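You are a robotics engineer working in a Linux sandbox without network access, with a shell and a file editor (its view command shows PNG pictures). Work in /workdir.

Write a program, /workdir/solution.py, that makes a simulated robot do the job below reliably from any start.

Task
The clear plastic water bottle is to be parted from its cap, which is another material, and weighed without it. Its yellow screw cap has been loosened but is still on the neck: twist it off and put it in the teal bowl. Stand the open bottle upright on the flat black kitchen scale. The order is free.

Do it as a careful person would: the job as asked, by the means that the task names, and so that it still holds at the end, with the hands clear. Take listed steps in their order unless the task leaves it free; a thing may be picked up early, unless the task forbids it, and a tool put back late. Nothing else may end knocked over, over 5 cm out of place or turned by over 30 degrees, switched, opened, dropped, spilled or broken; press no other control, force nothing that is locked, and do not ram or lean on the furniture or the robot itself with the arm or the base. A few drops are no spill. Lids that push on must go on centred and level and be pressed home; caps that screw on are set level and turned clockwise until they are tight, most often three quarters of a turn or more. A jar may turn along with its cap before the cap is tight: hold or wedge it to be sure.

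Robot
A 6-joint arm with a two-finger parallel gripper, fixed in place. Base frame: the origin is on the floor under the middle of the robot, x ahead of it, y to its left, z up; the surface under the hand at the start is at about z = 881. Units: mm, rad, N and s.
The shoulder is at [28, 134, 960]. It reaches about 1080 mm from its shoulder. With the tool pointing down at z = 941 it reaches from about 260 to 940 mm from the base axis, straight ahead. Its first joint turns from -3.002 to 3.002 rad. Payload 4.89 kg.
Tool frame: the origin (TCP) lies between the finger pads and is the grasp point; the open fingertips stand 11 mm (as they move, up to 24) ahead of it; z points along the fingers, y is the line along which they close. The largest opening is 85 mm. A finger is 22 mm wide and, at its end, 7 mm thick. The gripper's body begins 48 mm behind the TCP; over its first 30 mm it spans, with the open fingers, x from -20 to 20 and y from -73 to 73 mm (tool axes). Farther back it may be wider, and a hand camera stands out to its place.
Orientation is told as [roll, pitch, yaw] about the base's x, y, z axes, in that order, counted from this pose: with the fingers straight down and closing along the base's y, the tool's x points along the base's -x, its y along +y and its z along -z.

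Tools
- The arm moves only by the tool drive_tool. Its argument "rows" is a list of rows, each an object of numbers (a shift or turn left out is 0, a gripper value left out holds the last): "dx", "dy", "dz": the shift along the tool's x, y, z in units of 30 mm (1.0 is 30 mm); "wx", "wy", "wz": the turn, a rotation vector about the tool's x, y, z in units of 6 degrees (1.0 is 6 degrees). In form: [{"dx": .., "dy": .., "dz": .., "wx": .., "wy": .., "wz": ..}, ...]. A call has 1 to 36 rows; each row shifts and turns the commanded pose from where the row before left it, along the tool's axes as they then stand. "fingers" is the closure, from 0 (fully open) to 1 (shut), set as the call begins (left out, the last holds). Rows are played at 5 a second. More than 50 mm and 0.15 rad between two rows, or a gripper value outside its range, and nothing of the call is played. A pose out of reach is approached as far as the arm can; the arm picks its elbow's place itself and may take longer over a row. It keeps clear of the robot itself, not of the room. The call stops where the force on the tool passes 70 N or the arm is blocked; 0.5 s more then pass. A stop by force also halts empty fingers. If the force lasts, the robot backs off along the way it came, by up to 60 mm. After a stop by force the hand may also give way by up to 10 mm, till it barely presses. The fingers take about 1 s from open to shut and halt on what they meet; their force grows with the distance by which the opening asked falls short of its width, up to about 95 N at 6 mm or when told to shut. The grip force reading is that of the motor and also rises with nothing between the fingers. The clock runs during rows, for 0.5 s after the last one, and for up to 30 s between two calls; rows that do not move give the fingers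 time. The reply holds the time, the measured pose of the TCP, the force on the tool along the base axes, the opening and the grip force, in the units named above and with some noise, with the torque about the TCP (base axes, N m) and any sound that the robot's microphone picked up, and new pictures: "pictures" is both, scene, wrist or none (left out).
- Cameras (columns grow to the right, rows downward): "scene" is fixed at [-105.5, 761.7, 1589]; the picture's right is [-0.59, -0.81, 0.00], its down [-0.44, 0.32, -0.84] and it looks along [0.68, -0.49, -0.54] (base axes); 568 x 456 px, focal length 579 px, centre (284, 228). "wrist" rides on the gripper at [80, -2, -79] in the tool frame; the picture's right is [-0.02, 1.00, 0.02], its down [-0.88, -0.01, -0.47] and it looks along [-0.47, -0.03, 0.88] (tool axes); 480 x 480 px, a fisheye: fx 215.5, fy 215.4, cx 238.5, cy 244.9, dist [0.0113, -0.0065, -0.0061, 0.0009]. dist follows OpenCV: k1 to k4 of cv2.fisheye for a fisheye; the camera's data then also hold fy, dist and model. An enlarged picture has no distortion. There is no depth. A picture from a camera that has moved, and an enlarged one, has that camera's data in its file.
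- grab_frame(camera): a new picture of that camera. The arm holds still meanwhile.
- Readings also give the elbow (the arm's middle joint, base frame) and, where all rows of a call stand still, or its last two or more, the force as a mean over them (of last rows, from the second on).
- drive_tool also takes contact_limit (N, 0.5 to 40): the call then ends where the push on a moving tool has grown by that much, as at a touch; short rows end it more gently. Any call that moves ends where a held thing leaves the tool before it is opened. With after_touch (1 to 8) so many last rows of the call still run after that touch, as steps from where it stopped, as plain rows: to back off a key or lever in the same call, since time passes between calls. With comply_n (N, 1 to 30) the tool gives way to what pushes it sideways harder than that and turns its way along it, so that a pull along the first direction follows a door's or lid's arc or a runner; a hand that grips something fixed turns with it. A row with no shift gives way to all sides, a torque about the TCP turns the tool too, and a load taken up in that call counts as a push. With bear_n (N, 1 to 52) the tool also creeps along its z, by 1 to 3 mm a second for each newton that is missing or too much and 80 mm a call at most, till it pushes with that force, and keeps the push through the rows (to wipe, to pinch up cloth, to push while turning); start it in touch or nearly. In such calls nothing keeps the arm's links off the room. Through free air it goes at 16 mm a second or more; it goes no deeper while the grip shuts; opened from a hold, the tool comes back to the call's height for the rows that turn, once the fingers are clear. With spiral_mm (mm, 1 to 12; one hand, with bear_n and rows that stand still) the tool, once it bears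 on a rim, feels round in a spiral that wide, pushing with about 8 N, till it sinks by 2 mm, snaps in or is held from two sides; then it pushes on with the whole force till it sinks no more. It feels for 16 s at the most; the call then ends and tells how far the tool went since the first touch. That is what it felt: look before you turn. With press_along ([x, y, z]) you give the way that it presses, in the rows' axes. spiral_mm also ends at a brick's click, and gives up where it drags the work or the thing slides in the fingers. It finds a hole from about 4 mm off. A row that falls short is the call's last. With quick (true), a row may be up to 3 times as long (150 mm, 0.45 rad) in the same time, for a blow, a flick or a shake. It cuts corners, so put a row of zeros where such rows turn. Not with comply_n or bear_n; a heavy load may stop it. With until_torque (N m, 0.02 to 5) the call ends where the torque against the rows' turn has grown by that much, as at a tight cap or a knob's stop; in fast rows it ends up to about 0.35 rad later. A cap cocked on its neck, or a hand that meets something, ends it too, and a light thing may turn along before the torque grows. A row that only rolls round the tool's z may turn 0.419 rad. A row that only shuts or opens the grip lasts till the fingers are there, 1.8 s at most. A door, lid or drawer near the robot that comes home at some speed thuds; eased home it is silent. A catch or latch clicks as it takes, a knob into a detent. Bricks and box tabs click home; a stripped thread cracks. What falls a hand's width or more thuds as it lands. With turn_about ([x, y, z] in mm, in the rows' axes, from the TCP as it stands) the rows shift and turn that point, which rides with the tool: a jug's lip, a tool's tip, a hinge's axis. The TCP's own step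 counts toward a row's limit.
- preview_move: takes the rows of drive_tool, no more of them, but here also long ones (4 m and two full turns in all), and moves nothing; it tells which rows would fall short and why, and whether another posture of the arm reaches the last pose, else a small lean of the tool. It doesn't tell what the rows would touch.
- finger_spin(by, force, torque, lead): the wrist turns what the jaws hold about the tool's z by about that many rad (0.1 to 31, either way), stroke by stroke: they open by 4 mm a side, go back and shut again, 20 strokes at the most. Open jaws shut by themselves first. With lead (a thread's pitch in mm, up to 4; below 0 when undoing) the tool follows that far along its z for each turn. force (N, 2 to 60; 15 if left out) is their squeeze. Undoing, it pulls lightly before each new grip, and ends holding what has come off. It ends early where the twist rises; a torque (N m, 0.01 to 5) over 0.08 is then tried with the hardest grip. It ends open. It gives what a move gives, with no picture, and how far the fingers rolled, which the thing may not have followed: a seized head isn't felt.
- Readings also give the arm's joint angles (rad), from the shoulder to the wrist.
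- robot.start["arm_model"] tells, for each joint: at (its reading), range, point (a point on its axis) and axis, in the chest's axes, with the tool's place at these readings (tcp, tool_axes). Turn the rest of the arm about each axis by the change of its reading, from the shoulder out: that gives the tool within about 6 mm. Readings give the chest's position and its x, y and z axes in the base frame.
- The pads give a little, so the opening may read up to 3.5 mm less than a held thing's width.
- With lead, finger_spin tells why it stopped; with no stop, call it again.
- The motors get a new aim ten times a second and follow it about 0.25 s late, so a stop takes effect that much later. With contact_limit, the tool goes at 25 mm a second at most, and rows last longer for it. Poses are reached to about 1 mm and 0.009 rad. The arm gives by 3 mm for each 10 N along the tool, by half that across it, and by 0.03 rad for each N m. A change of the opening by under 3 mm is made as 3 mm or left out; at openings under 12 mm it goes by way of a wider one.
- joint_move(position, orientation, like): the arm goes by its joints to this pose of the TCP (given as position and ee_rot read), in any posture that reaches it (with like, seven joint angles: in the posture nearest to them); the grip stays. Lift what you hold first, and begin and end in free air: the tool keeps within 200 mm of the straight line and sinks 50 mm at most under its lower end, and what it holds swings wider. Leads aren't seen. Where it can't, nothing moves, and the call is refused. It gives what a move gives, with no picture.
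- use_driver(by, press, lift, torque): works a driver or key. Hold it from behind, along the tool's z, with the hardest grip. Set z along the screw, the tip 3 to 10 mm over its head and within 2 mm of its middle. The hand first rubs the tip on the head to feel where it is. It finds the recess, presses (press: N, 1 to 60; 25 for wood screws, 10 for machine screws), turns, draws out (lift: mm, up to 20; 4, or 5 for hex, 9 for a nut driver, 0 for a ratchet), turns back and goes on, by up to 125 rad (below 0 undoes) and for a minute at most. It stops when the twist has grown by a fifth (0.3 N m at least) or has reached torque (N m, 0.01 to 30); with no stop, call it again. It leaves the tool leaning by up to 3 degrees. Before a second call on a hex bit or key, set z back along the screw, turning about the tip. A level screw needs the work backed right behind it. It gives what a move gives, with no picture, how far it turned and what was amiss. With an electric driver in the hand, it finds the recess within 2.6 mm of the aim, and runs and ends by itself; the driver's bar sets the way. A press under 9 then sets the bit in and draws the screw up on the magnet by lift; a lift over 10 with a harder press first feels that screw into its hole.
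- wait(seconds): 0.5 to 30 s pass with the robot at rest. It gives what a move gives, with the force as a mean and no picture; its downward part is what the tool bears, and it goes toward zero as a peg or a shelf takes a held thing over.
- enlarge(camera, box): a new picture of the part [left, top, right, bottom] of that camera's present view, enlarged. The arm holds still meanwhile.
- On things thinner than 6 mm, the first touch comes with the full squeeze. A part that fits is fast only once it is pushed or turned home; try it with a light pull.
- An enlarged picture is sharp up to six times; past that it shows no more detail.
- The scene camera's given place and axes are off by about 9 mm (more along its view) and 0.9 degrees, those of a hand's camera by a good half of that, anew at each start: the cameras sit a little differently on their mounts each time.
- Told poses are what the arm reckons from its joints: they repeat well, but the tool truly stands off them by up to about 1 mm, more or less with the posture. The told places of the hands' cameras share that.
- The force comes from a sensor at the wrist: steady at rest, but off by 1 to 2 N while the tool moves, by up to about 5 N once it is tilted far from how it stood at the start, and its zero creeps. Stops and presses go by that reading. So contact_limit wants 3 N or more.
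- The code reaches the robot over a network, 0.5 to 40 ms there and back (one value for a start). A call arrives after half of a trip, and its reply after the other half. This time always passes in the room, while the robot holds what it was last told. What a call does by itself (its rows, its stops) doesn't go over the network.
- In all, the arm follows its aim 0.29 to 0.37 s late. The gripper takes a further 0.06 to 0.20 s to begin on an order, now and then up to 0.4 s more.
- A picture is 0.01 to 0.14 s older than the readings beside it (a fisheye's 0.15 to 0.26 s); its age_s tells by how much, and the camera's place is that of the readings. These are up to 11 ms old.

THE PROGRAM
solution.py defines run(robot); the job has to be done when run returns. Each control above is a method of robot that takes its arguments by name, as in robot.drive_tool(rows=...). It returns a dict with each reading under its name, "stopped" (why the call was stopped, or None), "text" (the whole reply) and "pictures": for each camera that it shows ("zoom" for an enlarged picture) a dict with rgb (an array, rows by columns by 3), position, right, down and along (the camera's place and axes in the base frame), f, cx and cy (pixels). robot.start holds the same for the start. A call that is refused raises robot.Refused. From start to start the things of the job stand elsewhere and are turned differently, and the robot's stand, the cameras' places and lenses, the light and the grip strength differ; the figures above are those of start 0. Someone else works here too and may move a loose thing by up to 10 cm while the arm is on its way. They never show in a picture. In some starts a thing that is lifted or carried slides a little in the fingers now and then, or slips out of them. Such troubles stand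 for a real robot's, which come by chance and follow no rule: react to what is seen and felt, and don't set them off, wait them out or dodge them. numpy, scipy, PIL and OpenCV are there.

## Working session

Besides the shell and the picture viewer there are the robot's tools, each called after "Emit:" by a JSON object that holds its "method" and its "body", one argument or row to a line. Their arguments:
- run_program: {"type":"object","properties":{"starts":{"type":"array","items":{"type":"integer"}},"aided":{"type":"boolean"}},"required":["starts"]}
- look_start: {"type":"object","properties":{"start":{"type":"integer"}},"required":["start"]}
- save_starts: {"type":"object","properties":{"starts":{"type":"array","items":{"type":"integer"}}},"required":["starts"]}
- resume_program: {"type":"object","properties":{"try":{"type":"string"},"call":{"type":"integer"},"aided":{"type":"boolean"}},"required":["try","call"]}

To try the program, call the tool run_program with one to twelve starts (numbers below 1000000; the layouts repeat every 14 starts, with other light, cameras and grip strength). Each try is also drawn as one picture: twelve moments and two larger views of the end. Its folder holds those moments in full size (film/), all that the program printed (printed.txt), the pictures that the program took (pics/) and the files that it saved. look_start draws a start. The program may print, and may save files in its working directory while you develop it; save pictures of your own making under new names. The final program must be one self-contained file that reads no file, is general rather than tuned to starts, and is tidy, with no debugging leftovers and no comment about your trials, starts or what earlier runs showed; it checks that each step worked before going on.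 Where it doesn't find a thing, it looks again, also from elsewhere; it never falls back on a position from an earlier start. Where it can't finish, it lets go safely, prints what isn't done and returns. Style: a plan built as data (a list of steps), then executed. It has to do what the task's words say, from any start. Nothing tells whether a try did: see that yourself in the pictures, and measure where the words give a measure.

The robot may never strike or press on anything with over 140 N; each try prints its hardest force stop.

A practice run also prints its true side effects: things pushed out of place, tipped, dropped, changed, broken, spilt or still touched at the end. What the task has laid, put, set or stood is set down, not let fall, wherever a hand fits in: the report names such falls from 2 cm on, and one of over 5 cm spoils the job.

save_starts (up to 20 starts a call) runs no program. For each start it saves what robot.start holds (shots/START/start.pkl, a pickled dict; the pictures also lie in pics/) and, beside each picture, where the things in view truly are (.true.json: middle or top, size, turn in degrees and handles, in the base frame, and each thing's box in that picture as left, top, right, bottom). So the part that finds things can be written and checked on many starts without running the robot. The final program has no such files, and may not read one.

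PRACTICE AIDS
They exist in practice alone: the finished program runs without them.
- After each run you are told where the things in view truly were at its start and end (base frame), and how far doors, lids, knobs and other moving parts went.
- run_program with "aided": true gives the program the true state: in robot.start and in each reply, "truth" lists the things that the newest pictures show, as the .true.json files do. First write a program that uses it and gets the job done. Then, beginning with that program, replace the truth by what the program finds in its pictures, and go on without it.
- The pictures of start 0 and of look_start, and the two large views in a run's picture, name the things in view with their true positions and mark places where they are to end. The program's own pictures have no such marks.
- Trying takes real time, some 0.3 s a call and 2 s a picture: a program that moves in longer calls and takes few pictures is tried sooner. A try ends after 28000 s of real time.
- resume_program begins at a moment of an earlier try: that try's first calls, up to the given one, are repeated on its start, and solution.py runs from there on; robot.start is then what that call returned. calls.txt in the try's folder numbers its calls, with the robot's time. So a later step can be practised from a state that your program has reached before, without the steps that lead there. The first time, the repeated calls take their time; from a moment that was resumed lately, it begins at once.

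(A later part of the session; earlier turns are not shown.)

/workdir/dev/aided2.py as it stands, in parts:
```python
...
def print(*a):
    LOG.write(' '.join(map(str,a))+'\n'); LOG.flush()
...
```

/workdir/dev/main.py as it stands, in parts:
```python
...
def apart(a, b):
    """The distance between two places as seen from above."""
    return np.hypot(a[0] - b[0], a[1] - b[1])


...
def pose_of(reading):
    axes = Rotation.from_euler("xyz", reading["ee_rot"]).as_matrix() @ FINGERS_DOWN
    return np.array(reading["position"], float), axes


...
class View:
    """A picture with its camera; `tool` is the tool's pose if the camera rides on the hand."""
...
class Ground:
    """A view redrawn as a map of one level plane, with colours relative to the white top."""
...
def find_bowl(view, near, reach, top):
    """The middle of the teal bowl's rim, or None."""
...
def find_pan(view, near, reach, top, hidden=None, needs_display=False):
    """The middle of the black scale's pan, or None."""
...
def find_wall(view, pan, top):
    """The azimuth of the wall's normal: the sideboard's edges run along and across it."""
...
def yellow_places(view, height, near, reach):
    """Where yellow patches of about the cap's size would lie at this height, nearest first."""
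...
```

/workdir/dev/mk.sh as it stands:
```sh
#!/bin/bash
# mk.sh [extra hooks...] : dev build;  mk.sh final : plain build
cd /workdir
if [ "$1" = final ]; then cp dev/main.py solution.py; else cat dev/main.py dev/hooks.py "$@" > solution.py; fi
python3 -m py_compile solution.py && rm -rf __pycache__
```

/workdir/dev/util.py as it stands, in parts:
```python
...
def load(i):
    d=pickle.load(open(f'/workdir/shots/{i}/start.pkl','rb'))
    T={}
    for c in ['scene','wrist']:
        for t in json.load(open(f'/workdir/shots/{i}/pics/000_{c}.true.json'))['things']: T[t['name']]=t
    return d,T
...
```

```bash
cd /workdir && cat > dev/t6.py <<'EOF'
from util import load
from main import *
import os,main
from multiprocessing import Pool
cv2.setNumThreads(1)
np.set_printoptions(suppress=True,linewidth=170,precision=0)
sc=[]
om=Ground.match
def m2(s,*a):
    r=om(s,*a); sc.append(r[0]); return r
Ground.match=m2
def one(i):
    d,T=load(i); out=[i,'L',i%14]
    b=np.array(T['bead bowl']['centre']); s=np.array(T['kitchen scale pan']['top']); c=np.array(T['lid']['centre'])
    for cam in('wrist','scene'):
        v=View(d['pictures'][cam],pose_of(d) if cam=='wrist' else None)
        sc.clear(); P=find_pan(v,np.array(d['position']),750,881,needs_display=True); out+=['P',None if P is None else round(apart(P,s)),round(float(max(sc)),2)]
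        sc.clear(); B=find_bowl(v,s,700,881); out+=['B',None if B is None else round(apart(B,b)),round(float(max(sc)),2)]
        out+=['W',round(find_wall(v,s if P is None else P,881))]
        out+=['Y',[round(apart(p,c)) for p in yellow_places(v,881+208,b,800)],'|']
    return ' '.join(map(str,out))
if __name__=='__main__':
    ids=sorted(map(int,os.listdir('/workdir/shots')),key=lambda i:(i%14,i))
    with Pool(os.cpu_count()) as p:
        for l in p.map(one,ids): print(l)
EOF
nproc; time python3 dev/t6.py
```

```text
2
0 L 0 P 0 0.93 B 2 0.91 W 0 Y [22] | P 20 0.78 B 15 0.73 W -1 Y [22, 18, 251] |
14 L 0 P 5 0.72 B 8 0.92 W 1 Y [] | P None 0.72 B 35 0.93 W 0 Y [29, 188] |
42 L 0 P None 0.5 B 12 0.91 W 0 Y [33, 491, 588, 525, 523, 663, 793, 743] | P 4 0.88 B 13 0.71 W 2 Y [28, 10, 356, 337, 358, 375, 223, 393, 371, 436, 348, 276, 271, 528, 515, 464, 597, 341, 410] |
56 L 0 P 6 0.93 B 4 0.91 W 1 Y [10] | P 23 0.87 B 21 0.88 W 1 Y [39, 253] |
70 L 0 P 4 0.86 B 3 0.93 W 1 Y [] | P 17 0.83 B 20 0.82 W 1 Y [32, 250] |
1 L 1 P None 0.53 B 5 0.84 W 3 Y [40] | P 12 0.95 B 13 0.91 W 4 Y [12, 335] |
15 L 1 P 6 0.91 B 8 0.94 W 3 Y [10, 340] | P 10 0.89 B 3 0.85 W 2 Y [10, 292] |
43 L 1 P 8 0.89 B 16 0.93 W 4 Y [12, 905, 923, 931] | P 19 0.88 B 12 0.88 W 5 Y [18, 291] |
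57 L 1 P 6 0.9 B 8 0.95 W 3 Y [] | P 20 0.89 B 18 0.91 W 3 Y [19, 315] |
71 L 1 P None 0.48 B 13 0.63 W 3 Y [] | P 12 0.95 B 16 0.8 W 4 Y [11] |
2 L 2 P 7 0.89 B 7 0.92 W -5 Y [11] | P 16 0.92 B 17 0.74 W -3 Y [27, 279, 644, 696] |
16 L 2 P 3 0.92 B 4 0.92 W -4 Y [] | P 35 0.89 B 26 0.96 W -4 Y [24, 161, 190] |
44 L 2 P 7 0.94 B 9 0.88 W -5 Y [] | P 15 0.88 B 13 0.79 W -3 Y [22] |
58 L 2 P 5 0.82 B None 0.17 W -5 Y [14, 835] | P 9 0.92 B 12 0.75 W -4 Y [26, 342] |
72 L 2 P 9 0.88 B 8 0.91 W -4 Y [5, 737] | P 3 0.92 B 4 0.9 W -4 Y [7, 235, 553, 557, 563, 582, 607, 619, 645, 660, 521, 670, 662] |
3 L 3 P 7 0.91 B 9 0.95 W 4 Y [18] | P 5 0.87 B 2 0.85 W 4 Y [11] |
17 L 3 P 9 0.93 B 12 0.9 W 4 Y [31, 377, 429, 437, 496, 588, 619, 759] | P 19 0.87 B 15 0.86 W 4 Y [37, 8, 583, 573] |
45 L 3 P 2 0.93 B 2 0.94 W 3 Y [17] | P 28 0.87 B 18 0.9 W 3 Y [8] |
59 L 3 P None 0.55 B 8 0.92 W 4 Y [463, 556, 547, 638, 680, 659] | P 22 0.88 B 15 0.88 W 4 Y [12, 186, 606] |
73 L 3 P 1 0.92 B 7 0.95 W 3 Y [20] | P 2 0.8 B 2 0.79 W 4 Y [13, 188] |
4 L 4 P 15 0.89 B 21 0.96 W 1 Y [26] | P 19 0.94 B 19 0.93 W 1 Y [18, 168, 188] |
18 L 4 P 8 0.76 B 8 0.92 W 1 Y [] | P 33 0.88 B 25 0.81 W 0 Y [21, 54, 189] |
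32 L 4 P None 0.41 B None 0.04 W 1 Y [4, 620, 659, 691, 742, 821, 842, 837] | P 57 0.9 B 50 0.84 W 0 Y [43, 204, 605, 600] |
46 L 4 P None 0.45 B None 0.04 W 1 Y [57, 554, 632, 595, 660, 776] | P 28 0.91 B 30 0.97 W 0 Y [34, 296, 514, 533, 529, 541, 548, 566, 591, 592, 585, 599, 612, 630, 641, 652, 649, 652, 662, 659, 668, 683, 691, 723, 718, 733, 740] |
60 L 4 P None 0.43 B None 0.42 W 1 Y [15] | P 12 0.91 B 14 0.94 W 0 Y [16, 825, 842, 248, 456] |
74 L 4 P 10 0.92 B 13 0.92 W 2 Y [8] | P 18 0.87 B 11 0.77 W 2 Y [17, 46, 157] |
5 L 5 P 6 0.81 B 6 0.93 W -4 Y [20] | P 18 0.92 B 29 0.95 W -4 Y [26, 975, 345, 916] |
19 L 5 P None 0.5 B None 0.04 W -4 Y [19] | P 27 0.91 B 37 0.87 W -5 Y [34, 364, 622, 639, 636, 645, 667, 680, 708, 682, 720, 736, 745, 766, 986, 986] |
47 L 5 P 17 0.85 B 6 0.92 W -5 Y [9, 527, 700, 745, 694, 771, 813, 839, 868, 881] | P 11 0.85 B 8 0.85 W -4 Y [17] |
61 L 5 P 11 0.89 B 2 0.91 W -5 Y [308] | P 4 0.92 B 12 0.9 W -5 Y [10, 303] |
75 L 5 P 1 0.88 B 2 0.96 W -5 Y [9, 498, 629, 711, 720] | P 30 0.86 B 26 0.8 W -5 Y [28] |
6 L 6 P 10 0.9 B 12 0.95 W -2 Y [10, 375, 597, 592, 648, 703] | P 2 0.79 B 3 0.82 W -1 Y [41, 11, 162, 601, 525] |
48 L 6 P None 0.41 B None 0.13 W -1 Y [5] | P 26 0.9 B 25 0.91 W -3 Y [40, 806] |
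62 L 6 P 13 0.93 B 24 0.93 W -1 Y [38, 341, 546, 525, 606] | P 23 0.68 B 15 0.94 W -1 Y [12, 89] |
76 L 6 P 1 0.88 B 5 0.98 W -1 Y [5, 263] | P 9 0.9 B 15 0.94 W -2 Y [17, 888, 915] |
7 L 7 P None 0.48 B None 0.04 W 4 Y [824] | P 20 0.94 B 18 0.91 W 3 Y [19, 469, 499, 502, 475, 407, 498, 528, 607, 601, 622, 622, 650, 646, 636, 708, 721, 759, 542, 536, 845] |
49 L 7 P None 0.48 B 8 0.68 W 4 Y [] | P 5 0.94 B 13 0.83 W 4 Y [8, 461] |
63 L 7 P 5 0.81 B 1 0.95 W 4 Y [7] | P 34 0.88 B 43 0.9 W 4 Y [55, 879, 899] |
77 L 7 P 6 0.74 B 1 0.97 W 4 Y [8] | P 21 0.9 B 31 0.92 W 3 Y [28, 769, 821, 840, 853, 465, 859] |
8 L 8 P 4 0.95 B 3 0.94 W 0 Y [12, 834] | P 3 0.87 B 4 0.85 W -1 Y [16] |
50 L 8 P None 0.52 B 6 0.92 W 1 Y [898] | P 14 0.89 B 11 0.88 W 0 Y [34, 5, 359, 595, 637, 515] |
64 L 8 P 6 0.72 B 6 0.97 W 0 Y [] | P None 0.58 B 9 0.92 W 1 Y [4, 136] |
78 L 8 P 6 0.94 B 4 0.94 W 1 Y [5, 831, 902] | P 15 0.9 B 9 0.93 W -1 Y [22, 270] |
9 L 9 P 9 0.89 B 15 0.89 W -3 Y [] | P 24 0.91 B 23 0.92 W -3 Y [25] |
51 L 9 P 5 0.95 B 8 0.94 W -3 Y [5, 830] | P 30 0.91 B 25 0.89 W -3 Y [55, 27, 328] |
65 L 9 P None 0.54 B 5 0.88 W -4 Y [7, 493, 528, 514, 619, 637, 626, 671, 693, 737, 765] | P 31 0.9 B 35 0.91 W -4 Y [41, 366, 626, 636, 643, 639, 657, 695, 675, 683, 694, 717, 708, 696, 760, 746, 779, 766, 788, 799, 808, 812, 826] |
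79 L 9 P 3 0.84 B 5 0.94 W -3 Y [533, 545, 553, 591, 632, 668, 728] | P 26 0.83 B 23 0.97 W -4 Y [21, 373, 393, 255, 344, 553, 587, 595] |
10 L 10 P 9 0.93 B 10 0.77 W -45 Y [29, 319] | P 12 0.8 B 5 0.81 W -45 Y [19, 253] |
52 L 10 P 15 0.92 B 14 0.88 W -45 Y [7, 548, 602, 639, 695, 732, 724, 796, 806, 798, 841, 851, 855, 913, 916, 1015] | P 13 0.87 B 11 0.9 W -45 Y [13] |
66 L 10 P 6 0.92 B 5 0.84 W -45 Y [13] | P 30 0.78 B 20 0.7 W -44 Y [16, 56, 367] |
11 L 11 P 3 0.93 B 4 0.93 W 6 Y [12] | P 6 0.93 B 0 0.88 W 6 Y [5, 455] |
39 L 11 P None 0.32 B None 0.22 W 7 Y [532, 676, 703, 635, 723, 791, 878, 904] | P 14 0.91 B 19 0.96 W 6 Y [24, 358, 568, 651, 669, 818] |
53 L 11 P None 0.34 B None 0.36 W 7 Y [453, 627, 556, 652, 748, 758, 799, 806, 840, 817, 801] | P 16 0.94 B 15 0.84 W 6 Y [15, 756] |
67 L 11 P 3 0.86 B 5 0.94 W 7 Y [7, 283, 407, 572, 604, 513, 581, 533, 629, 649, 711, 736] | P 23 0.95 B 23 0.93 W 7 Y [26] |
12 L 12 P None 0.52 B None 0.11 W -2 Y [4] | P 13 0.96 B 19 0.93 W -2 Y [14] |
54 L 12 P 8 0.91 B 11 0.98 W -2 Y [8] | P 15 0.95 B 13 0.86 W -2 Y [33] |
68 L 12 P 10 0.9 B 11 0.96 W -2 Y [13, 578, 645, 668, 697] | P 18 0.94 B 23 0.81 W -3 Y [28, 494, 523, 553, 573, 601, 600, 609, 613, 593, 644] |
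13 L 13 P 5 0.91 B 6 0.94 W -1 Y [26] | P 16 0.86 B 11 0.88 W -1 Y [10, 70, 421, 170, 884] |
55 L 13 P 10 0.87 B 6 0.95 W -1 Y [9, 476] | P 25 0.82 B 32 0.68 W -2 Y [42, 184] |
69 L 13 P None 0.52 B None 0.12 W -1 Y [4] | P 23 0.86 B 12 0.77 W 0 Y [14] |
real	0m33.273s
user	1m0.131s
sys	0m1.565s
```

```bash
cd /workdir && dev/mk.sh
```

```text
(no output)
```

Emit:
{"method": "run_program", "body": {
  "starts": [32,39,38,7,11,52],
  "aided": true
}}

```text
start 32: the program crashed; ended at 1 s after 1 calls; force stops 0; side effects: none; picture: runs/020_start32/film.png
truly, at the start (base frame, mm): lid middle [593.0, 585.0, 1083.0], turned 81.0 degrees; bead bowl middle [512.0, 428.0, 891.0], turned 69.0 degrees; water bottle middle [593.0, 585.0, 977.0], turned 81.0 degrees; kitchen scale pan top [560.0, 272.0, 888.0], turned -82.0 degrees
truly, at the end (base frame, mm): lid middle [593.0, 585.0, 1083.0], turned 81.0 degrees; bead bowl middle [512.0, 428.0, 891.0], turned 69.0 degrees; water bottle middle [593.0, 585.0, 977.0], turned 81.0 degrees; kitchen scale pan top [560.0, 272.0, 888.0], turned -82.0 degrees
Traceback (most recent call last):
  File "solution.py", line 884, in run
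    r = _Rob(robot); _R.append(r); _run(r); _log('END calls', r.n)
                                   ~~~~^^^
  File "solution.py", line 815, in run
    attempt(job, step)
    ~~~~~~~^^^^^^^^^^^
  File "solution.py", line 859, in att
    try: oa(job, step)
         ~~^^^^^^^^^^^
  File "solution.py", line 798, in attempt
    job.state[step.thing] = step.action(job)
                            ~~~~~~~~~~~^^^^^
  File "solution.py", line 567, in survey
    job.pan, job.wall = job.find("scale", pan_and_wall, search=True)
                        ~~~~~~~~^^^^^^^^^^^^^^^^^^^^^^^^^^^^^^^^^^^^
  File "solution.py", line 499, in find
    found = finder(self.picture(camera).remounted(self.mount))
                   ~~~~~~~~~~~~^^^^^^^^
  File "solution.py", line 486, in picture
    pose_of(reply) if camera == "wrist" else None)
    ~~~~~~~^^^^^^^
  File "solution.py", line 85, in pose_of
    axes = Rotation.from_euler("xyz", reading["ee_rot"]).as_matrix() @ FINGERS_DOWN
                                      ~~~~~~~^^^^^^^^^^
KeyError: 'ee_rot'

start 39: the program crashed; ended at 1 s after 1 calls; force stops 0; side effects: none; picture: runs/020_start39/film.png
truly, at the start (base frame, mm): lid middle [483.0, 614.0, 1097.0], turned 113.0 degrees; bead bowl middle [325.0, 359.0, 904.0], turned 153.0 degrees; water bottle middle [483.0, 614.0, 990.0], turned 113.0 degrees; kitchen scale pan top [479.0, 210.0, 902.0], turned -75.0 degrees
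truly, at the end (base frame, mm): lid middle [483.0, 614.0, 1097.0], turned 113.0 degrees; bead bowl middle [325.0, 359.0, 904.0], turned 153.0 degrees; water bottle middle [483.0, 614.0, 990.0], turned 113.0 degrees; kitchen scale pan top [479.0, 210.0, 902.0], turned -75.0 degrees
Traceback (most recent call last):
  File "solution.py", line 884, in run
    r = _Rob(robot); _R.append(r); _run(r); _log('END calls', r.n)
                                   ~~~~^^^
  File "solution.py", line 815, in run
    attempt(job, step)
    ~~~~~~~^^^^^^^^^^^
  File "solution.py", line 859, in att
    try: oa(job, step)
         ~~^^^^^^^^^^^
  File "solution.py", line 798, in attempt
    job.state[step.thing] = step.action(job)
                            ~~~~~~~~~~~^^^^^
  File "solution.py", line 567, in survey
    job.pan, job.wall = job.find("scale", pan_and_wall, search=True)
                        ~~~~~~~~^^^^^^^^^^^^^^^^^^^^^^^^^^^^^^^^^^^^
  File "solution.py", line 499, in find
    found = finder(self.picture(camera).remounted(self.mount))
                   ~~~~~~~~~~~~^^^^^^^^
  File "solution.py", line 486, in picture
    pose_of(reply) if camera == "wrist" else None)
    ~~~~~~~^^^^^^^
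  File "solution.py", line 85, in pose_of
    axes = Rotation.from_euler("xyz", reading["ee_rot"]).as_matrix() @ FINGERS_DOWN
                                      ~~~~~~~^^^^^^^^^^
KeyError: 'ee_rot'

start 38: the program crashed; ended at 1 s after 1 calls; force stops 0; side effects: none; picture: runs/020_start38/film.png
truly, at the start (base frame, mm): lid middle [853.0, -93.0, 1098.0], turned -139.0 degrees; bead bowl middle [548.0, 11.0, 906.0], turned -13.0 degrees; water bottle middle [853.0, -93.0, 992.0], turned -139.0 degrees; kitchen scale pan top [510.0, -246.0, 903.0], turned -145.0 degrees; hole punch lever middle [382.0, -420.0, 943.0], turned to -0.0 degrees (shut 0.0, open 16.0); stapler arm middle [343.0, -276.0, 926.0], turned to -0.0 degrees (shut 0.0, open 9.0); hole punch middle [382.0, -431.0, 904.0], turned -179.0 degrees; stapler middle [342.0, -275.0, 901.0], turned -73.0 degrees
truly, at the end (base frame, mm): lid middle [853.0, -93.0, 1098.0], turned -139.0 degrees; bead bowl middle [548.0, 11.0, 906.0], turned -13.0 degrees; water bottle middle [853.0, -93.0, 992.0], turned -139.0 degrees; kitchen scale pan top [510.0, -246.0, 903.0], turned -145.0 degrees; hole punch lever middle [382.0, -420.0, 943.0], turned to -0.0 degrees (shut 0.0, open 16.0); stapler arm middle [343.0, -276.0, 926.0], turned to -0.0 degrees (shut 0.0, open 9.0); hole punch middle [382.0, -431.0, 904.0], turned -179.0 degrees; stapler middle [342.0, -275.0, 901.0], turned -73.0 degrees
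truly, parts that move: hole punch lever turns from 0 (shut) to 16 (open) degrees: -0 at the start, -0 to -0 on the way, -0 at the end; stapler arm turns from 0 (shut) to 9 (open) degrees: -0 at the start, -0 to -0 on the way, -0 at the end
Traceback (most recent call last):
  File "solution.py", line 884, in run
    r = _Rob(robot); _R.append(r); _run(r); _log('END calls', r.n)
                                   ~~~~^^^
  File "solution.py", line 815, in run
    attempt(job, step)
    ~~~~~~~^^^^^^^^^^^
  File "solution.py", line 859, in att
    try: oa(job, step)
         ~~^^^^^^^^^^^
  File "solution.py", line 798, in attempt
    job.state[step.thing] = step.action(job)
                            ~~~~~~~~~~~^^^^^
  File "solution.py", line 567, in survey
    job.pan, job.wall = job.find("scale", pan_and_wall, search=True)
                        ~~~~~~~~^^^^^^^^^^^^^^^^^^^^^^^^^^^^^^^^^^^^
  File "solution.py", line 499, in find
    found = finder(self.picture(camera).remounted(self.mount))
                   ~~~~~~~~~~~~^^^^^^^^
  File "solution.py", line 486, in picture
    pose_of(reply) if camera == "wrist" else None)
    ~~~~~~~^^^^^^^
  File "solution.py", line 85, in pose_of
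    axes = Rotation.from_euler("xyz", reading["ee_rot"]).as_matrix() @ FINGERS_DOWN
                                      ~~~~~~~^^^^^^^^^^
KeyError: 'ee_rot'

start 7: the program crashed; ended at 1 s after 1 calls; force stops 0; side effects: none; picture: runs/020_start7/film.png
truly, at the start (base frame, mm): lid middle [445.0, 675.0, 1093.0], turned 18.0 degrees; bead bowl middle [361.0, 424.0, 901.0], turned 123.0 degrees; water bottle middle [445.0, 675.0, 987.0], turned 18.0 degrees; kitchen scale pan top [535.0, 224.0, 898.0], turned -96.0 degrees
truly, at the end (base frame, mm): lid middle [445.0, 675.0, 1093.0], turned 18.0 degrees; bead bowl middle [361.0, 424.0, 901.0], turned 123.0 degrees; water bottle middle [445.0, 675.0, 987.0], turned 18.0 degrees; kitchen scale pan top [535.0, 224.0, 898.0], turned -96.0 degrees
Traceback (most recent call last):
  File "solution.py", line 884, in run
    r = _Rob(robot); _R.append(r); _run(r); _log('END calls', r.n)
                                   ~~~~^^^
  File "solution.py", line 815, in run
    attempt(job, step)
    ~~~~~~~^^^^^^^^^^^
  File "solution.py", line 859, in att
    try: oa(job, step)
         ~~^^^^^^^^^^^
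  File "solution.py", line 798, in attempt
    job.state[step.thing] = step.action(job)
                            ~~~~~~~~~~~^^^^^
  File "solution.py", line 567, in survey
    job.pan, job.wall = job.find("scale", pan_and_wall, search=True)
                        ~~~~~~~~^^^^^^^^^^^^^^^^^^^^^^^^^^^^^^^^^^^^
  File "solution.py", line 499, in find
    found = finder(self.picture(camera).remounted(self.mount))
                   ~~~~~~~~~~~~^^^^^^^^
  File "solution.py", line 486, in picture
    pose_of(reply) if camera == "wrist" else None)
    ~~~~~~~^^^^^^^
  File "solution.py", line 85, in pose_of
    axes = Rotation.from_euler("xyz", reading["ee_rot"]).as_matrix() @ FINGERS_DOWN
                                      ~~~~~~~^^^^^^^^^^
KeyError: 'ee_rot'

start 11: the program crashed; ended at 1 s after 1 calls; force stops 0; side effects: none; picture: runs/020_start11/film.png
truly, at the start (base frame, mm): lid middle [483.0, 614.0, 1097.0], turned 113.0 degrees; bead bowl middle [325.0, 359.0, 904.0], turned 153.0 degrees; water bottle middle [483.0, 614.0, 990.0], turned 113.0 degrees; kitchen scale pan top [479.0, 210.0, 902.0], turned -75.0 degrees; stapler arm middle [399.0, 24.0, 925.0], turned to -0.0 degrees (shut 0.0, open 9.0); stapler middle [397.0, 23.0, 900.0], turned 30.0 degrees; kitchen scale tare button middle [393.0, 130.0, 903.0], slid to -0.0 (shut 0.0, open 2.0); hole punch lever middle [621.0, -21.0, 942.0], turned to -0.0 degrees (shut 0.0, open 16.0)
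truly, at the end (base frame, mm): lid middle [483.0, 614.0, 1097.0], turned 113.0 degrees; bead bowl middle [325.0, 359.0, 904.0], turned 153.0 degrees; water bottle middle [483.0, 614.0, 990.0], turned 113.0 degrees; kitchen scale pan top [479.0, 210.0, 902.0], turned -75.0 degrees; stapler arm middle [399.0, 24.0, 925.0], turned to -0.0 degrees (shut 0.0, open 9.0); stapler middle [397.0, 23.0, 900.0], turned 30.0 degrees; kitchen scale tare button middle [393.0, 130.0, 903.0], slid to -0.0 (shut 0.0, open 2.0); hole punch lever middle [621.0, -21.0, 942.0], turned to -0.0 degrees (shut 0.0, open 16.0)
truly, parts that move: stapler arm turns from 0 (shut) to 9 (open) degrees: -0 at the start, -0 to -0 on the way, -0 at the end; kitchen scale tare button slides from 0 (shut) to 2 (open) mm: -0 at the start, -0 to -0 on the way, -0 at the end; hole punch lever turns from 0 (shut) to 16 (open) degrees: -0 at the start, -0 to -0 on the way, -0 at the end
Traceback (most recent call last):
  File "solution.py", line 884, in run
    r = _Rob(robot); _R.append(r); _run(r); _log('END calls', r.n)
                                   ~~~~^^^
  File "solution.py", line 815, in run
    attempt(job, step)
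    ~~~~~~~^^^^^^^^^^^
  File "solution.py", line 859, in att
    try: oa(job, step)
         ~~^^^^^^^^^^^
  File "solution.py", line 798, in attempt
    job.state[step.thing] = step.action(job)
                            ~~~~~~~~~~~^^^^^
  File "solution.py", line 567, in survey
    job.pan, job.wall = job.find("scale", pan_and_wall, search=True)
                        ~~~~~~~~^^^^^^^^^^^^^^^^^^^^^^^^^^^^^^^^^^^^
  File "solution.py", line 499, in find
    found = finder(self.picture(camera).remounted(self.mount))
                   ~~~~~~~~~~~~^^^^^^^^
  File "solution.py", line 486, in picture
    pose_of(reply) if camera == "wrist" else None)
    ~~~~~~~^^^^^^^
  File "solution.py", line 85, in pose_of
    axes = Rotation.from_euler("xyz", reading["ee_rot"]).as_matrix() @ FINGERS_DOWN
                                      ~~~~~~~^^^^^^^^^^
KeyError: 'ee_rot'

start 52: the program crashed; ended at 1 s after 1 calls; force stops 0; side effects: none; picture: runs/020_start52/film.png
truly, at the start (base frame, mm): lid middle [853.0, -93.0, 1098.0], turned -139.0 degrees; bead bowl middle [548.0, 11.0, 906.0], turned -13.0 degrees; water bottle middle [853.0, -93.0, 992.0], turned -139.0 degrees; kitchen scale pan top [510.0, -246.0, 903.0], turned -145.0 degrees
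truly, at the end (base frame, mm): lid middle [853.0, -93.0, 1098.0], turned -139.0 degrees; bead bowl middle [548.0, 11.0, 906.0], turned -13.0 degrees; water bottle middle [853.0, -93.0, 992.0], turned -139.0 degrees; kitchen scale pan top [510.0, -246.0, 903.0], turned -145.0 degrees
Traceback (most recent call last):
  File "solution.py", line 884, in run
    r = _Rob(robot); _R.append(r); _run(r); _log('END calls', r.n)
                                   ~~~~^^^
  File "solution.py", line 815, in run
    attempt(job, step)
    ~~~~~~~^^^^^^^^^^^
  File "solution.py", line 859, in att
    try: oa(job, step)
         ~~^^^^^^^^^^^
  File "solution.py", line 798, in attempt
    job.state[step.thing] = step.action(job)
                            ~~~~~~~~~~~^^^^^
  File "solution.py", line 567, in survey
    job.pan, job.wall = job.find("scale", pan_and_wall, search=True)
                        ~~~~~~~~^^^^^^^^^^^^^^^^^^^^^^^^^^^^^^^^^^^^
  File "solution.py", line 499, in find
    found = finder(self.picture(camera).remounted(self.mount))
                   ~~~~~~~~~~~~^^^^^^^^
  File "solution.py", line 486, in picture
    pose_of(reply) if camera == "wrist" else None)
    ~~~~~~~^^^^^^^
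  File "solution.py", line 85, in pose_of
    axes = Rotation.from_euler("xyz", reading["ee_rot"]).as_matrix() @ FINGERS_DOWN
                                      ~~~~~~~^^^^^^^^^^
KeyError: 'ee_rot'
```

```bash
cd /workdir && python3 - <<'EOF'
s=open('dev/main.py').read()
s=s.replace("""                    pose_of(reply) if camera == "wrist" else None)""","""                    (self.arm.position, self.arm.axes) if camera == "wrist" else None)""")
open('dev/main.py','w').write(s)
EOF
dev/mk.sh
```

```text
(no output)
```

Emit:
{"method": "run_program", "body": {
  "starts": [32],
  "aided": true
}}

```text
start 32: the program ran to its end; ended at 110 s after 97 calls; force stops 0; side effects: none; picture: runs/021_start32/film.png
truly, at the start (base frame, mm): lid middle [593.0, 585.0, 1083.0], turned 81.0 degrees; bead bowl middle [512.0, 428.0, 891.0], turned 69.0 degrees; water bottle middle [593.0, 585.0, 977.0], turned 81.0 degrees; kitchen scale pan top [560.0, 272.0, 888.0], turned -82.0 degrees
truly, at the end (base frame, mm): lid middle [505.0, 430.0, 884.0], turned 114.0 degrees; bead bowl middle [512.0, 428.0, 891.0], turned 69.0 degrees; water bottle middle [557.0, 272.0, 995.0], turned 89.0 degrees; kitchen scale pan top [560.0, 272.0, 888.0], turned -82.0 degrees; jar lid middle [643.0, 463.0, 954.0], turned -131.0 degrees; bead jar middle [643.0, 463.0, 914.0], turned -131.0 degrees; water glass middle [469.0, 603.0, 918.0], turned -10.0 degrees; kitchen scale middle [542.0, 269.0, 879.0], turned -82.0 degrees; kitchen scale tare button middle [464.0, 203.0, 889.0], slid to -0.0 (shut 0.0, open 2.0); hole punch lever middle [603.0, 91.0, 928.0], turned to -0.0 degrees (shut 0.0, open 16.0); stapler arm middle [423.0, 83.0, 912.0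], turned to -0.0 degrees (shut 0.0, open 9.0)
truly, parts that move: kitchen scale tare button slides from 0 (shut) to 2 (open) mm: -0 at the start, -0 to -0 on the way, -0 at the end; hole punch lever turns from 0 (shut) to 16 (open) degrees: -0 at the start, -0 to -0 on the way, -0 at the end; stapler arm turns from 0 (shut) to 9 (open) degrees: -0 at the start, -0 to -0 on the way, -0 at the end; left supply cupboard door turns from 0 (shut) to 108 (open) degrees: 0 at the start, 0 to 0 on the way, 0 at the end
The cap is in the bowl.
The bottle is on the scale.
```

```bash
cd /workdir && cat runs/021_start32/log.txt
```

```text
STEP find the scale and the bowl call 0 t 0.0
  -> known wall 0.1 top 881.0 lean 35.0 lid=[593.0, 585.0, 1083.0] y81.0 t0 water=[593.0, 585.0, 977.0] y81.0 t0
STEP measure the cap's place call 4 t 0.0
    fit capped w [587.4, 582.8, 1091.4] rms 0.28 dz -1.1 d 659
    fit capped w [592.0, 580.4, 1084.9] rms 0.07 dz -6.4 d 227
    mount 1 [592.1, 580.5, 1085.0] [0.0, -0.0, -0.0, -0.0, -0.0, 0.0] rms 0.07
    fit capped w [594.4, 580.2, 1085.7] rms 0.08 dz 0.7 d 175
    mount 2 [593.2, 584.4, 1085.7] [-1.3, 3.3, 1.4, -0.1, -0.2, -0.0] rms 0.08
    fit capped w [591.4, 580.5, 1084.2] rms 0.08 dz -1.5 d 187
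    mount 3 [593.3, 584.4, 1083.1] [-0.2, 3.0, 3.2, -0.2, -0.1, 0.0] rms 0.10
    fit capped w [592.5, 580.9, 1087.1] rms 0.06 dz 3.9 d 199
    mount 4 [593.8, 583.9, 1082.6] [0.1, 2.2, 4.5, -0.3, -0.2, 0.1] rms 0.11
    fit capped w [589.1, 582.9, 1085.9] rms 0.07 dz 3.2 d 154
    mount 5 [593.2, 584.3, 1081.9] [0.2, 3.6, 4.7, -0.1, 0.0, 0.2] rms 0.16
  -> on the neck wall 0.1 top 870.4 lean 35.0 lid=[593.0, 585.0, 1083.0] y81.0 t0 water=[593.0, 585.0, 977.0] y81.0 t0
STEP twist the cap off call 27 t 20.0
    fit capped w [593.3, 584.5, 1081.8] rms 0.07 dz -0.1 d 169
  renew mouth [593.3, 584.5, 1081.9] shift 0.2  ERR [0.3, -0.5]
    fit capped w [593.5, 584.3, 1081.8] rms 0.07 dz -0.1 d 146
  renew mouth [593.5, 584.3, 1081.9] shift 0.3  ERR [0.5, -0.7]
    fit capped w [593.6, 584.3, 1081.6] rms 0.09 dz -0.2 d 122
  renew mouth [593.6, 584.3, 1081.9] shift 0.1  ERR [0.6, -0.7]
  weigh twist_cap -0.6 z 1094.2
  grip 31.6 40.7 [-0.4, -0.5, -0.7]
  weigh twist_cap -0.3 z 1106.7
  -> held wall 0.1 top 870.4 lean 35.0 lid=[594.0, 586.0, 1123.0] y166.0 t0 water=[593.0, 584.0, 977.0] y89.0 t0
STEP lay the cap in the bowl call 45 t 41.8
  renew bowl [510.5, 427.7, 911.4] shift 46.7 score 0.97 ERR [-1.5, -0.3]
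  renew bowl [508.5, 427.7, 911.4] shift 2.0 score 0.97 ERR [-3.5, -0.3]
  renew bowl [508.5, 427.7, 911.4] shift 0.0 score 0.99 ERR [-3.5, -0.3]
  weigh lower -0.2 z 945.4
  renew bowl [508.5, 427.7, 911.4] shift 0.0 score 0.81 ERR [-3.5, -0.3]
  -> let go wall 0.1 top 870.4 lean 35.0 lid=[505.0, 430.0, 884.0] y114.0 t0 water=[593.0, 584.0, 977.0] y89.0 t0
STEP see where the cap is call 57 t 62.3
  renew bowl [510.5, 427.7, 911.4] shift 2.0 score 0.94 ERR [-1.5, -0.3]
  -> in the bowl wall 0.1 top 870.4 lean 35.0 lid=[505.0, 430.0, 884.0] y114.0 t0 water=[593.0, 584.0, 977.0] y89.0 t0
STEP lift the bottle by its neck call 61 t 65.0
    fit ring w [592.5, 583.8, 1081.9] rms 0.06 dz -0.0 d 181
  renew mouth [592.5, 583.8, 1081.9] shift 1.2  ERR [-0.5, -0.2]
    fit ring w [592.6, 583.9, 1081.9] rms 0.06 dz 0.0 d 153
  renew mouth [592.6, 583.9, 1081.9] shift 0.1  ERR [-0.4, -0.1]
    fit ring w [594.6, 584.3, 1081.7] rms 0.10 dz -0.2 d 121
  renew mouth [594.6, 584.3, 1081.9] shift 2.1  ERR [1.6, 0.3]
  grip 26.5 86.5 [-0.6, -0.7, 0.9]
  sag 0.0 true 0.9
  sag 0.0 true -0.1
  -> held wall 0.1 top 870.4 lean 35.0 lid=[505.0, 430.0, 884.0] y114.0 t0 water=[593.0, 585.0, 1102.0] y89.0 t0
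STEP stand the bottle on the scale call 77 t 84.5
  renew pan [557.9, 271.6, 888.4] shift 56.1 score 0.94 ERR [-2.1, -0.4]
  sag 0.0 true -0.1
  renew pan [559.3, 271.6, 888.4] shift 1.3 score 0.92 ERR [-0.7, -0.4]
  weigh lower -4.8 z 1118.3
  # 85 drive_tool [548.1, 270.9, 1098.2] [-0.4, -0.8, -2.7] 26.5 stopped in row 14: the force on the tool changed by as much as was ask []
  weigh lower 0.1 z 1097.2
  renew pan [560.6, 271.6, 888.4] shift 1.3 score 0.92 ERR [0.6, -0.4]
  -> let go wall 0.1 top 870.4 lean 35.0 lid=[505.0, 430.0, 884.0] y114.0 t0 water=[557.0, 272.0, 995.0] y89.0 t0
STEP see where the bottle is call 90 t 104.9
    fit ring w [557.7, 271.7, 1099.8] rms 0.05 dz -0.0 d 209
  renew mouth [557.7, 271.7, 1099.9] shift 1.3  ERR [0.7, -0.3]
  renew pan [558.4, 271.6, 888.4] shift 2.2 score 0.93 ERR [-1.6, -0.4]
  -> on the scale wall 0.1 top 870.4 lean 35.0 lid=[505.0, 430.0, 884.0] y114.0 t0 water=[557.0, 272.0, 995.0] y89.0 t0
STEP check the result call 94 t 105.9
  renew bowl [510.5, 427.7, 911.4] shift 0.0 score 0.93 ERR [-1.5, -0.3]
  -> checked wall 0.1 top 870.4 lean 35.0 lid=[505.0, 430.0, 884.0] y114.0 t0 water=[557.0, 272.0, 995.0] y89.0 t0
END calls 97
```

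Emit:
{"method": "run_program", "body": {
  "starts": [39,38,7,11,52,1],
  "aided": true
}}

```text
start 39: the program ran to its end; ended at 112 s after 101 calls; force stops 0; side effects: none; picture: runs/022_start39/film.png
truly, at the start (base frame, mm): lid middle [483.0, 614.0, 1097.0], turned 113.0 degrees; bead bowl middle [325.0, 359.0, 904.0], turned 153.0 degrees; water bottle middle [483.0, 614.0, 990.0], turned 113.0 degrees; kitchen scale pan top [479.0, 210.0, 902.0], turned -75.0 degrees
truly, at the end (base frame, mm): lid middle [319.0, 359.0, 897.0], turned 148.0 degrees; bead bowl middle [325.0, 359.0, 904.0], turned 153.0 degrees; water bottle middle [480.0, 209.0, 1008.0], turned 118.0 degrees; kitchen scale pan top [479.0, 210.0, 902.0], turned -75.0 degrees; jar lid middle [516.0, 379.0, 968.0], turned -110.0 degrees; bead jar middle [516.0, 379.0, 928.0], turned -110.0 degrees; water glass middle [340.0, 588.0, 931.0], turned -50.0 degrees; kitchen scale middle [462.0, 205.0, 893.0], turned -75.0 degrees; kitchen scale tare button middle [393.0, 130.0, 903.0], slid to -0.0 (shut 0.0, open 2.0); stapler arm middle [399.0, 24.0, 925.0], turned to -0.0 degrees (shut 0.0, open 9.0); stapler middle [397.0, 23.0, 900.0], turned 30.0 degrees
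truly, parts that move: kitchen scale tare button slides from 0 (shut) to 2 (open) mm: -0 at the start, -0 to -0 on the way, -0 at the end; stapler arm turns from 0 (shut) to 9 (open) degrees: -0 at the start, -0 to -0 on the way, -0 at the end; left supply cupboard door turns from 0 (shut) to 108 (open) degrees: 0 at the start, 0 to 0 on the way, 0 at the end; hole punch lever turns from 0 (shut) to 16 (open) degrees: -0 at the start, -0 to -0 on the way, -0 at the end
The cap is in the bowl.
The bottle is on the scale.

start 38: the program ran to its end; ended at 117 s after 95 calls; force stops 0; side effects: none; picture: runs/022_start38/film.png
truly, at the start (base frame, mm): lid middle [853.0, -93.0, 1098.0], turned -139.0 degrees; bead bowl middle [548.0, 11.0, 906.0], turned -13.0 degrees; water bottle middle [853.0, -93.0, 992.0], turned -139.0 degrees; kitchen scale pan top [510.0, -246.0, 903.0], turned -145.0 degrees; hole punch lever middle [382.0, -420.0, 943.0], turned to -0.0 degrees (shut 0.0, open 16.0); stapler arm middle [343.0, -276.0, 926.0], turned to -0.0 degrees (shut 0.0, open 9.0); hole punch middle [382.0, -431.0, 904.0], turned -179.0 degrees; stapler middle [342.0, -275.0, 901.0], turned -73.0 degrees
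truly, at the end (base frame, mm): lid middle [538.0, 20.0, 899.0], turned -100.0 degrees; bead bowl middle [548.0, 11.0, 906.0], turned -13.0 degrees; water bottle middle [508.0, -246.0, 1010.0], turned -131.0 degrees; kitchen scale pan top [510.0, -246.0, 903.0], turned -145.0 degrees; jar lid middle [654.0, -98.0, 969.0], turned -77.0 degrees; water glass middle [679.0, 93.0, 933.0], turned -92.0 degrees; bead jar middle [654.0, -98.0, 929.0], turned -77.0 degrees; kitchen scale tare button middle [406.0, -192.0, 904.0], slid to -0.0 (shut 0.0, open 2.0); kitchen scale middle [500.0, -232.0, 894.0], turned -145.0 degrees; stapler arm middle [343.0, -276.0, 926.0], turned to -0.0 degrees (shut 0.0, open 9.0)
truly, parts that move: hole punch lever turns from 0 (shut) to 16 (open) degrees: -0 at the start, -0 to -0 on the way, -0 at the end; stapler arm turns from 0 (shut) to 9 (open) degrees: -0 at the start, -0 to -0 on the way, -0 at the end; kitchen scale tare button slides from 0 (shut) to 2 (open) mm: -0 at the start, -0 to -0 on the way, -0 at the end; left supply cupboard door turns from 0 (shut) to 108 (open) degrees: 0 at the start, 0 to 0 on the way, 0 at the end
The cap is in the bowl.
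The bottle is on the scale.

start 7: the program ran to its end; ended at 133 s after 119 calls; force stops 0; side effects: none; picture: runs/022_start7/film.png
truly, at the start (base frame, mm): lid middle [445.0, 675.0, 1093.0], turned 18.0 degrees; bead bowl middle [361.0, 424.0, 901.0], turned 123.0 degrees; water bottle middle [445.0, 675.0, 987.0], turned 18.0 degrees; kitchen scale pan top [535.0, 224.0, 898.0], turned -96.0 degrees
truly, at the end (base frame, mm): lid middle [354.0, 420.0, 894.0], turned 67.0 degrees; bead bowl middle [361.0, 424.0, 901.0], turned 123.0 degrees; water bottle middle [532.0, 224.0, 1005.0], turned 27.0 degrees; kitchen scale pan top [535.0, 224.0, 898.0], turned -96.0 degrees; water glass middle [435.0, 555.0, 928.0], turned 28.0 degrees; jar lid middle [618.0, 463.0, 964.0], turned -108.0 degrees; bead jar middle [618.0, 463.0, 924.0], turned -108.0 degrees; kitchen scale tare button middle [425.0, 181.0, 899.0], slid to -0.0 (shut 0.0, open 2.0); kitchen scale middle [517.0, 226.0, 889.0], turned -96.0 degrees
truly, parts that move: kitchen scale tare button slides from 0 (shut) to 2 (open) mm: -0 at the start, -0 to -0 on the way, -0 at the end; left supply cupboard door turns from 0 (shut) to 108 (open) degrees: 0 at the start, 0 to 0 on the way, 0 at the end; stapler arm turns from 0 (shut) to 9 (open) degrees: -0 at the start, -0 to -0 on the way, -0 at the end; hole punch lever turns from 0 (shut) to 16 (open) degrees: -0 at the start, -0 to -0 on the way, -0 at the end
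Could not lift the bottle by its neck: it has slid in the fingers.
The cap is in the bowl.
The bottle is on the scale.

start 11: the program ran to its end; ended at 114 s after 96 calls; force stops 0; side effects: none; picture: runs/022_start11/film.png
truly, at the start (base frame, mm): lid middle [483.0, 614.0, 1097.0], turned 113.0 degrees; bead bowl middle [325.0, 359.0, 904.0], turned 153.0 degrees; water bottle middle [483.0, 614.0, 990.0], turned 113.0 degrees; kitchen scale pan top [479.0, 210.0, 902.0], turned -75.0 degrees; stapler arm middle [399.0, 24.0, 925.0], turned to -0.0 degrees (shut 0.0, open 9.0); stapler middle [397.0, 23.0, 900.0], turned 30.0 degrees; kitchen scale tare button middle [393.0, 130.0, 903.0], slid to -0.0 (shut 0.0, open 2.0); hole punch lever middle [621.0, -21.0, 942.0], turned to -0.0 degrees (shut 0.0, open 16.0)
truly, at the end (base frame, mm): lid middle [315.0, 359.0, 897.0], turned 140.0 degrees; bead bowl middle [325.0, 359.0, 904.0], turned 153.0 degrees; water bottle middle [475.0, 212.0, 1008.0], turned 122.0 degrees; kitchen scale pan top [479.0, 210.0, 902.0], turned -75.0 degrees; jar lid middle [516.0, 379.0, 968.0], turned -110.0 degrees; bead jar middle [516.0, 379.0, 928.0], turned -110.0 degrees; water glass middle [339.0, 588.0, 931.0], turned -50.0 degrees; kitchen scale middle [462.0, 205.0, 893.0], turned -75.0 degrees; kitchen scale tare button middle [393.0, 130.0, 903.0], slid to -0.0 (shut 0.0, open 2.0); stapler arm middle [399.0, 24.0, 925.0], turned to -0.0 degrees (shut 0.0, open 9.0); stapler middle [397.0, 23.0, 900.0], turned 30.0 degrees
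truly, parts that move: stapler arm turns from 0 (shut) to 9 (open) degrees: -0 at the start, -0 to -0 on the way, -0 at the end; kitchen scale tare button slides from 0 (shut) to 2 (open) mm: -0 at the start, -0 to -0 on the way, -0 at the end; hole punch lever turns from 0 (shut) to 16 (open) degrees: -0 at the start, -0 to -0 on the way, -0 at the end; left supply cupboard door turns from 0 (shut) to 108 (open) degrees: 0 at the start, 0 to 0 on the way, 0 at the end
The cap is in the bowl.
The bottle is on the scale.

start 52: the program ran to its end; ended at 117 s after 99 calls; force stops 0; side effects: none; picture: runs/022_start52/film.png
truly, at the start (base frame, mm): lid middle [853.0, -93.0, 1098.0], turned -139.0 degrees; bead bowl middle [548.0, 11.0, 906.0], turned -13.0 degrees; water bottle middle [853.0, -93.0, 992.0], turned -139.0 degrees; kitchen scale pan top [510.0, -246.0, 903.0], turned -145.0 degrees
truly, at the end (base frame, mm): lid middle [537.0, 17.0, 899.0], turned -93.0 degrees; bead bowl middle [548.0, 11.0, 906.0], turned -13.0 degrees; water bottle middle [509.0, -248.0, 1010.0], turned -134.0 degrees; kitchen scale pan top [510.0, -246.0, 903.0], turned -145.0 degrees; jar lid middle [654.0, -98.0, 969.0], turned -77.0 degrees; bead jar middle [654.0, -98.0, 929.0], turned -77.0 degrees; water glass middle [679.0, 93.0, 933.0], turned -92.0 degrees; kitchen scale tare button middle [406.0, -192.0, 904.0], slid to -0.0 (shut 0.0, open 2.0); kitchen scale middle [500.0, -232.0, 894.0], turned -145.0 degrees; stapler arm middle [343.0, -276.0, 926.0], turned to -0.0 degrees (shut 0.0, open 9.0)
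truly, parts that move: kitchen scale tare button slides from 0 (shut) to 2 (open) mm: -0 at the start, -0 to -0 on the way, -0 at the end; stapler arm turns from 0 (shut) to 9 (open) degrees: -0 at the start, -0 to -0 on the way, -0 at the end; left supply cupboard door turns from 0 (shut) to 108 (open) degrees: 0 at the start, 0 to 0 on the way, 0 at the end; hole punch lever turns from 0 (shut) to 16 (open) degrees: -0 at the start, -0 to -0 on the way, -0 at the end
The cap is in the bowl.
The bottle is on the scale.

start 1: the program ran to its end; ended at 108 s after 95 calls; force stops 0; side effects: none; picture: runs/022_start1/film.png
truly, at the start (base frame, mm): lid middle [665.0, 509.0, 1092.0], turned 148.0 degrees; bead bowl middle [391.0, 364.0, 900.0], turned -168.0 degrees; water bottle middle [665.0, 509.0, 985.0], turned 148.0 degrees; kitchen scale pan top [505.0, 168.0, 897.0], turned -77.0 degrees
truly, at the end (base frame, mm): lid middle [378.0, 361.0, 892.0], turned -167.0 degrees; bead bowl middle [391.0, 364.0, 900.0], turned -168.0 degrees; water bottle middle [498.0, 165.0, 1003.0], turned 153.0 degrees; kitchen scale pan top [505.0, 168.0, 897.0], turned -77.0 degrees; jar lid middle [516.0, 366.0, 963.0], turned -97.0 degrees; bead jar middle [516.0, 366.0, 923.0], turned -97.0 degrees; water glass middle [439.0, 500.0, 927.0], turned 45.0 degrees; kitchen scale middle [487.0, 164.0, 888.0], turned -77.0 degrees; kitchen scale tare button middle [416.0, 91.0, 898.0], slid to -0.0 (shut 0.0, open 2.0)
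truly, parts that move: kitchen scale tare button slides from 0 (shut) to 2 (open) mm: -0 at the start, -0 to -0 on the way, -0 at the end; left supply cupboard door turns from 0 (shut) to 108 (open) degrees: 0 at the start, 0 to 0 on the way, 0 at the end; stapler arm turns from 0 (shut) to 9 (open) degrees: -0 at the start, -0 to -0 on the way, -0 at the end; hole punch lever turns from 0 (shut) to 16 (open) degrees: -0 at the start, -0 to -0 on the way, -0 at the end
The cap is in the bowl.
The bottle is on the scale.
```

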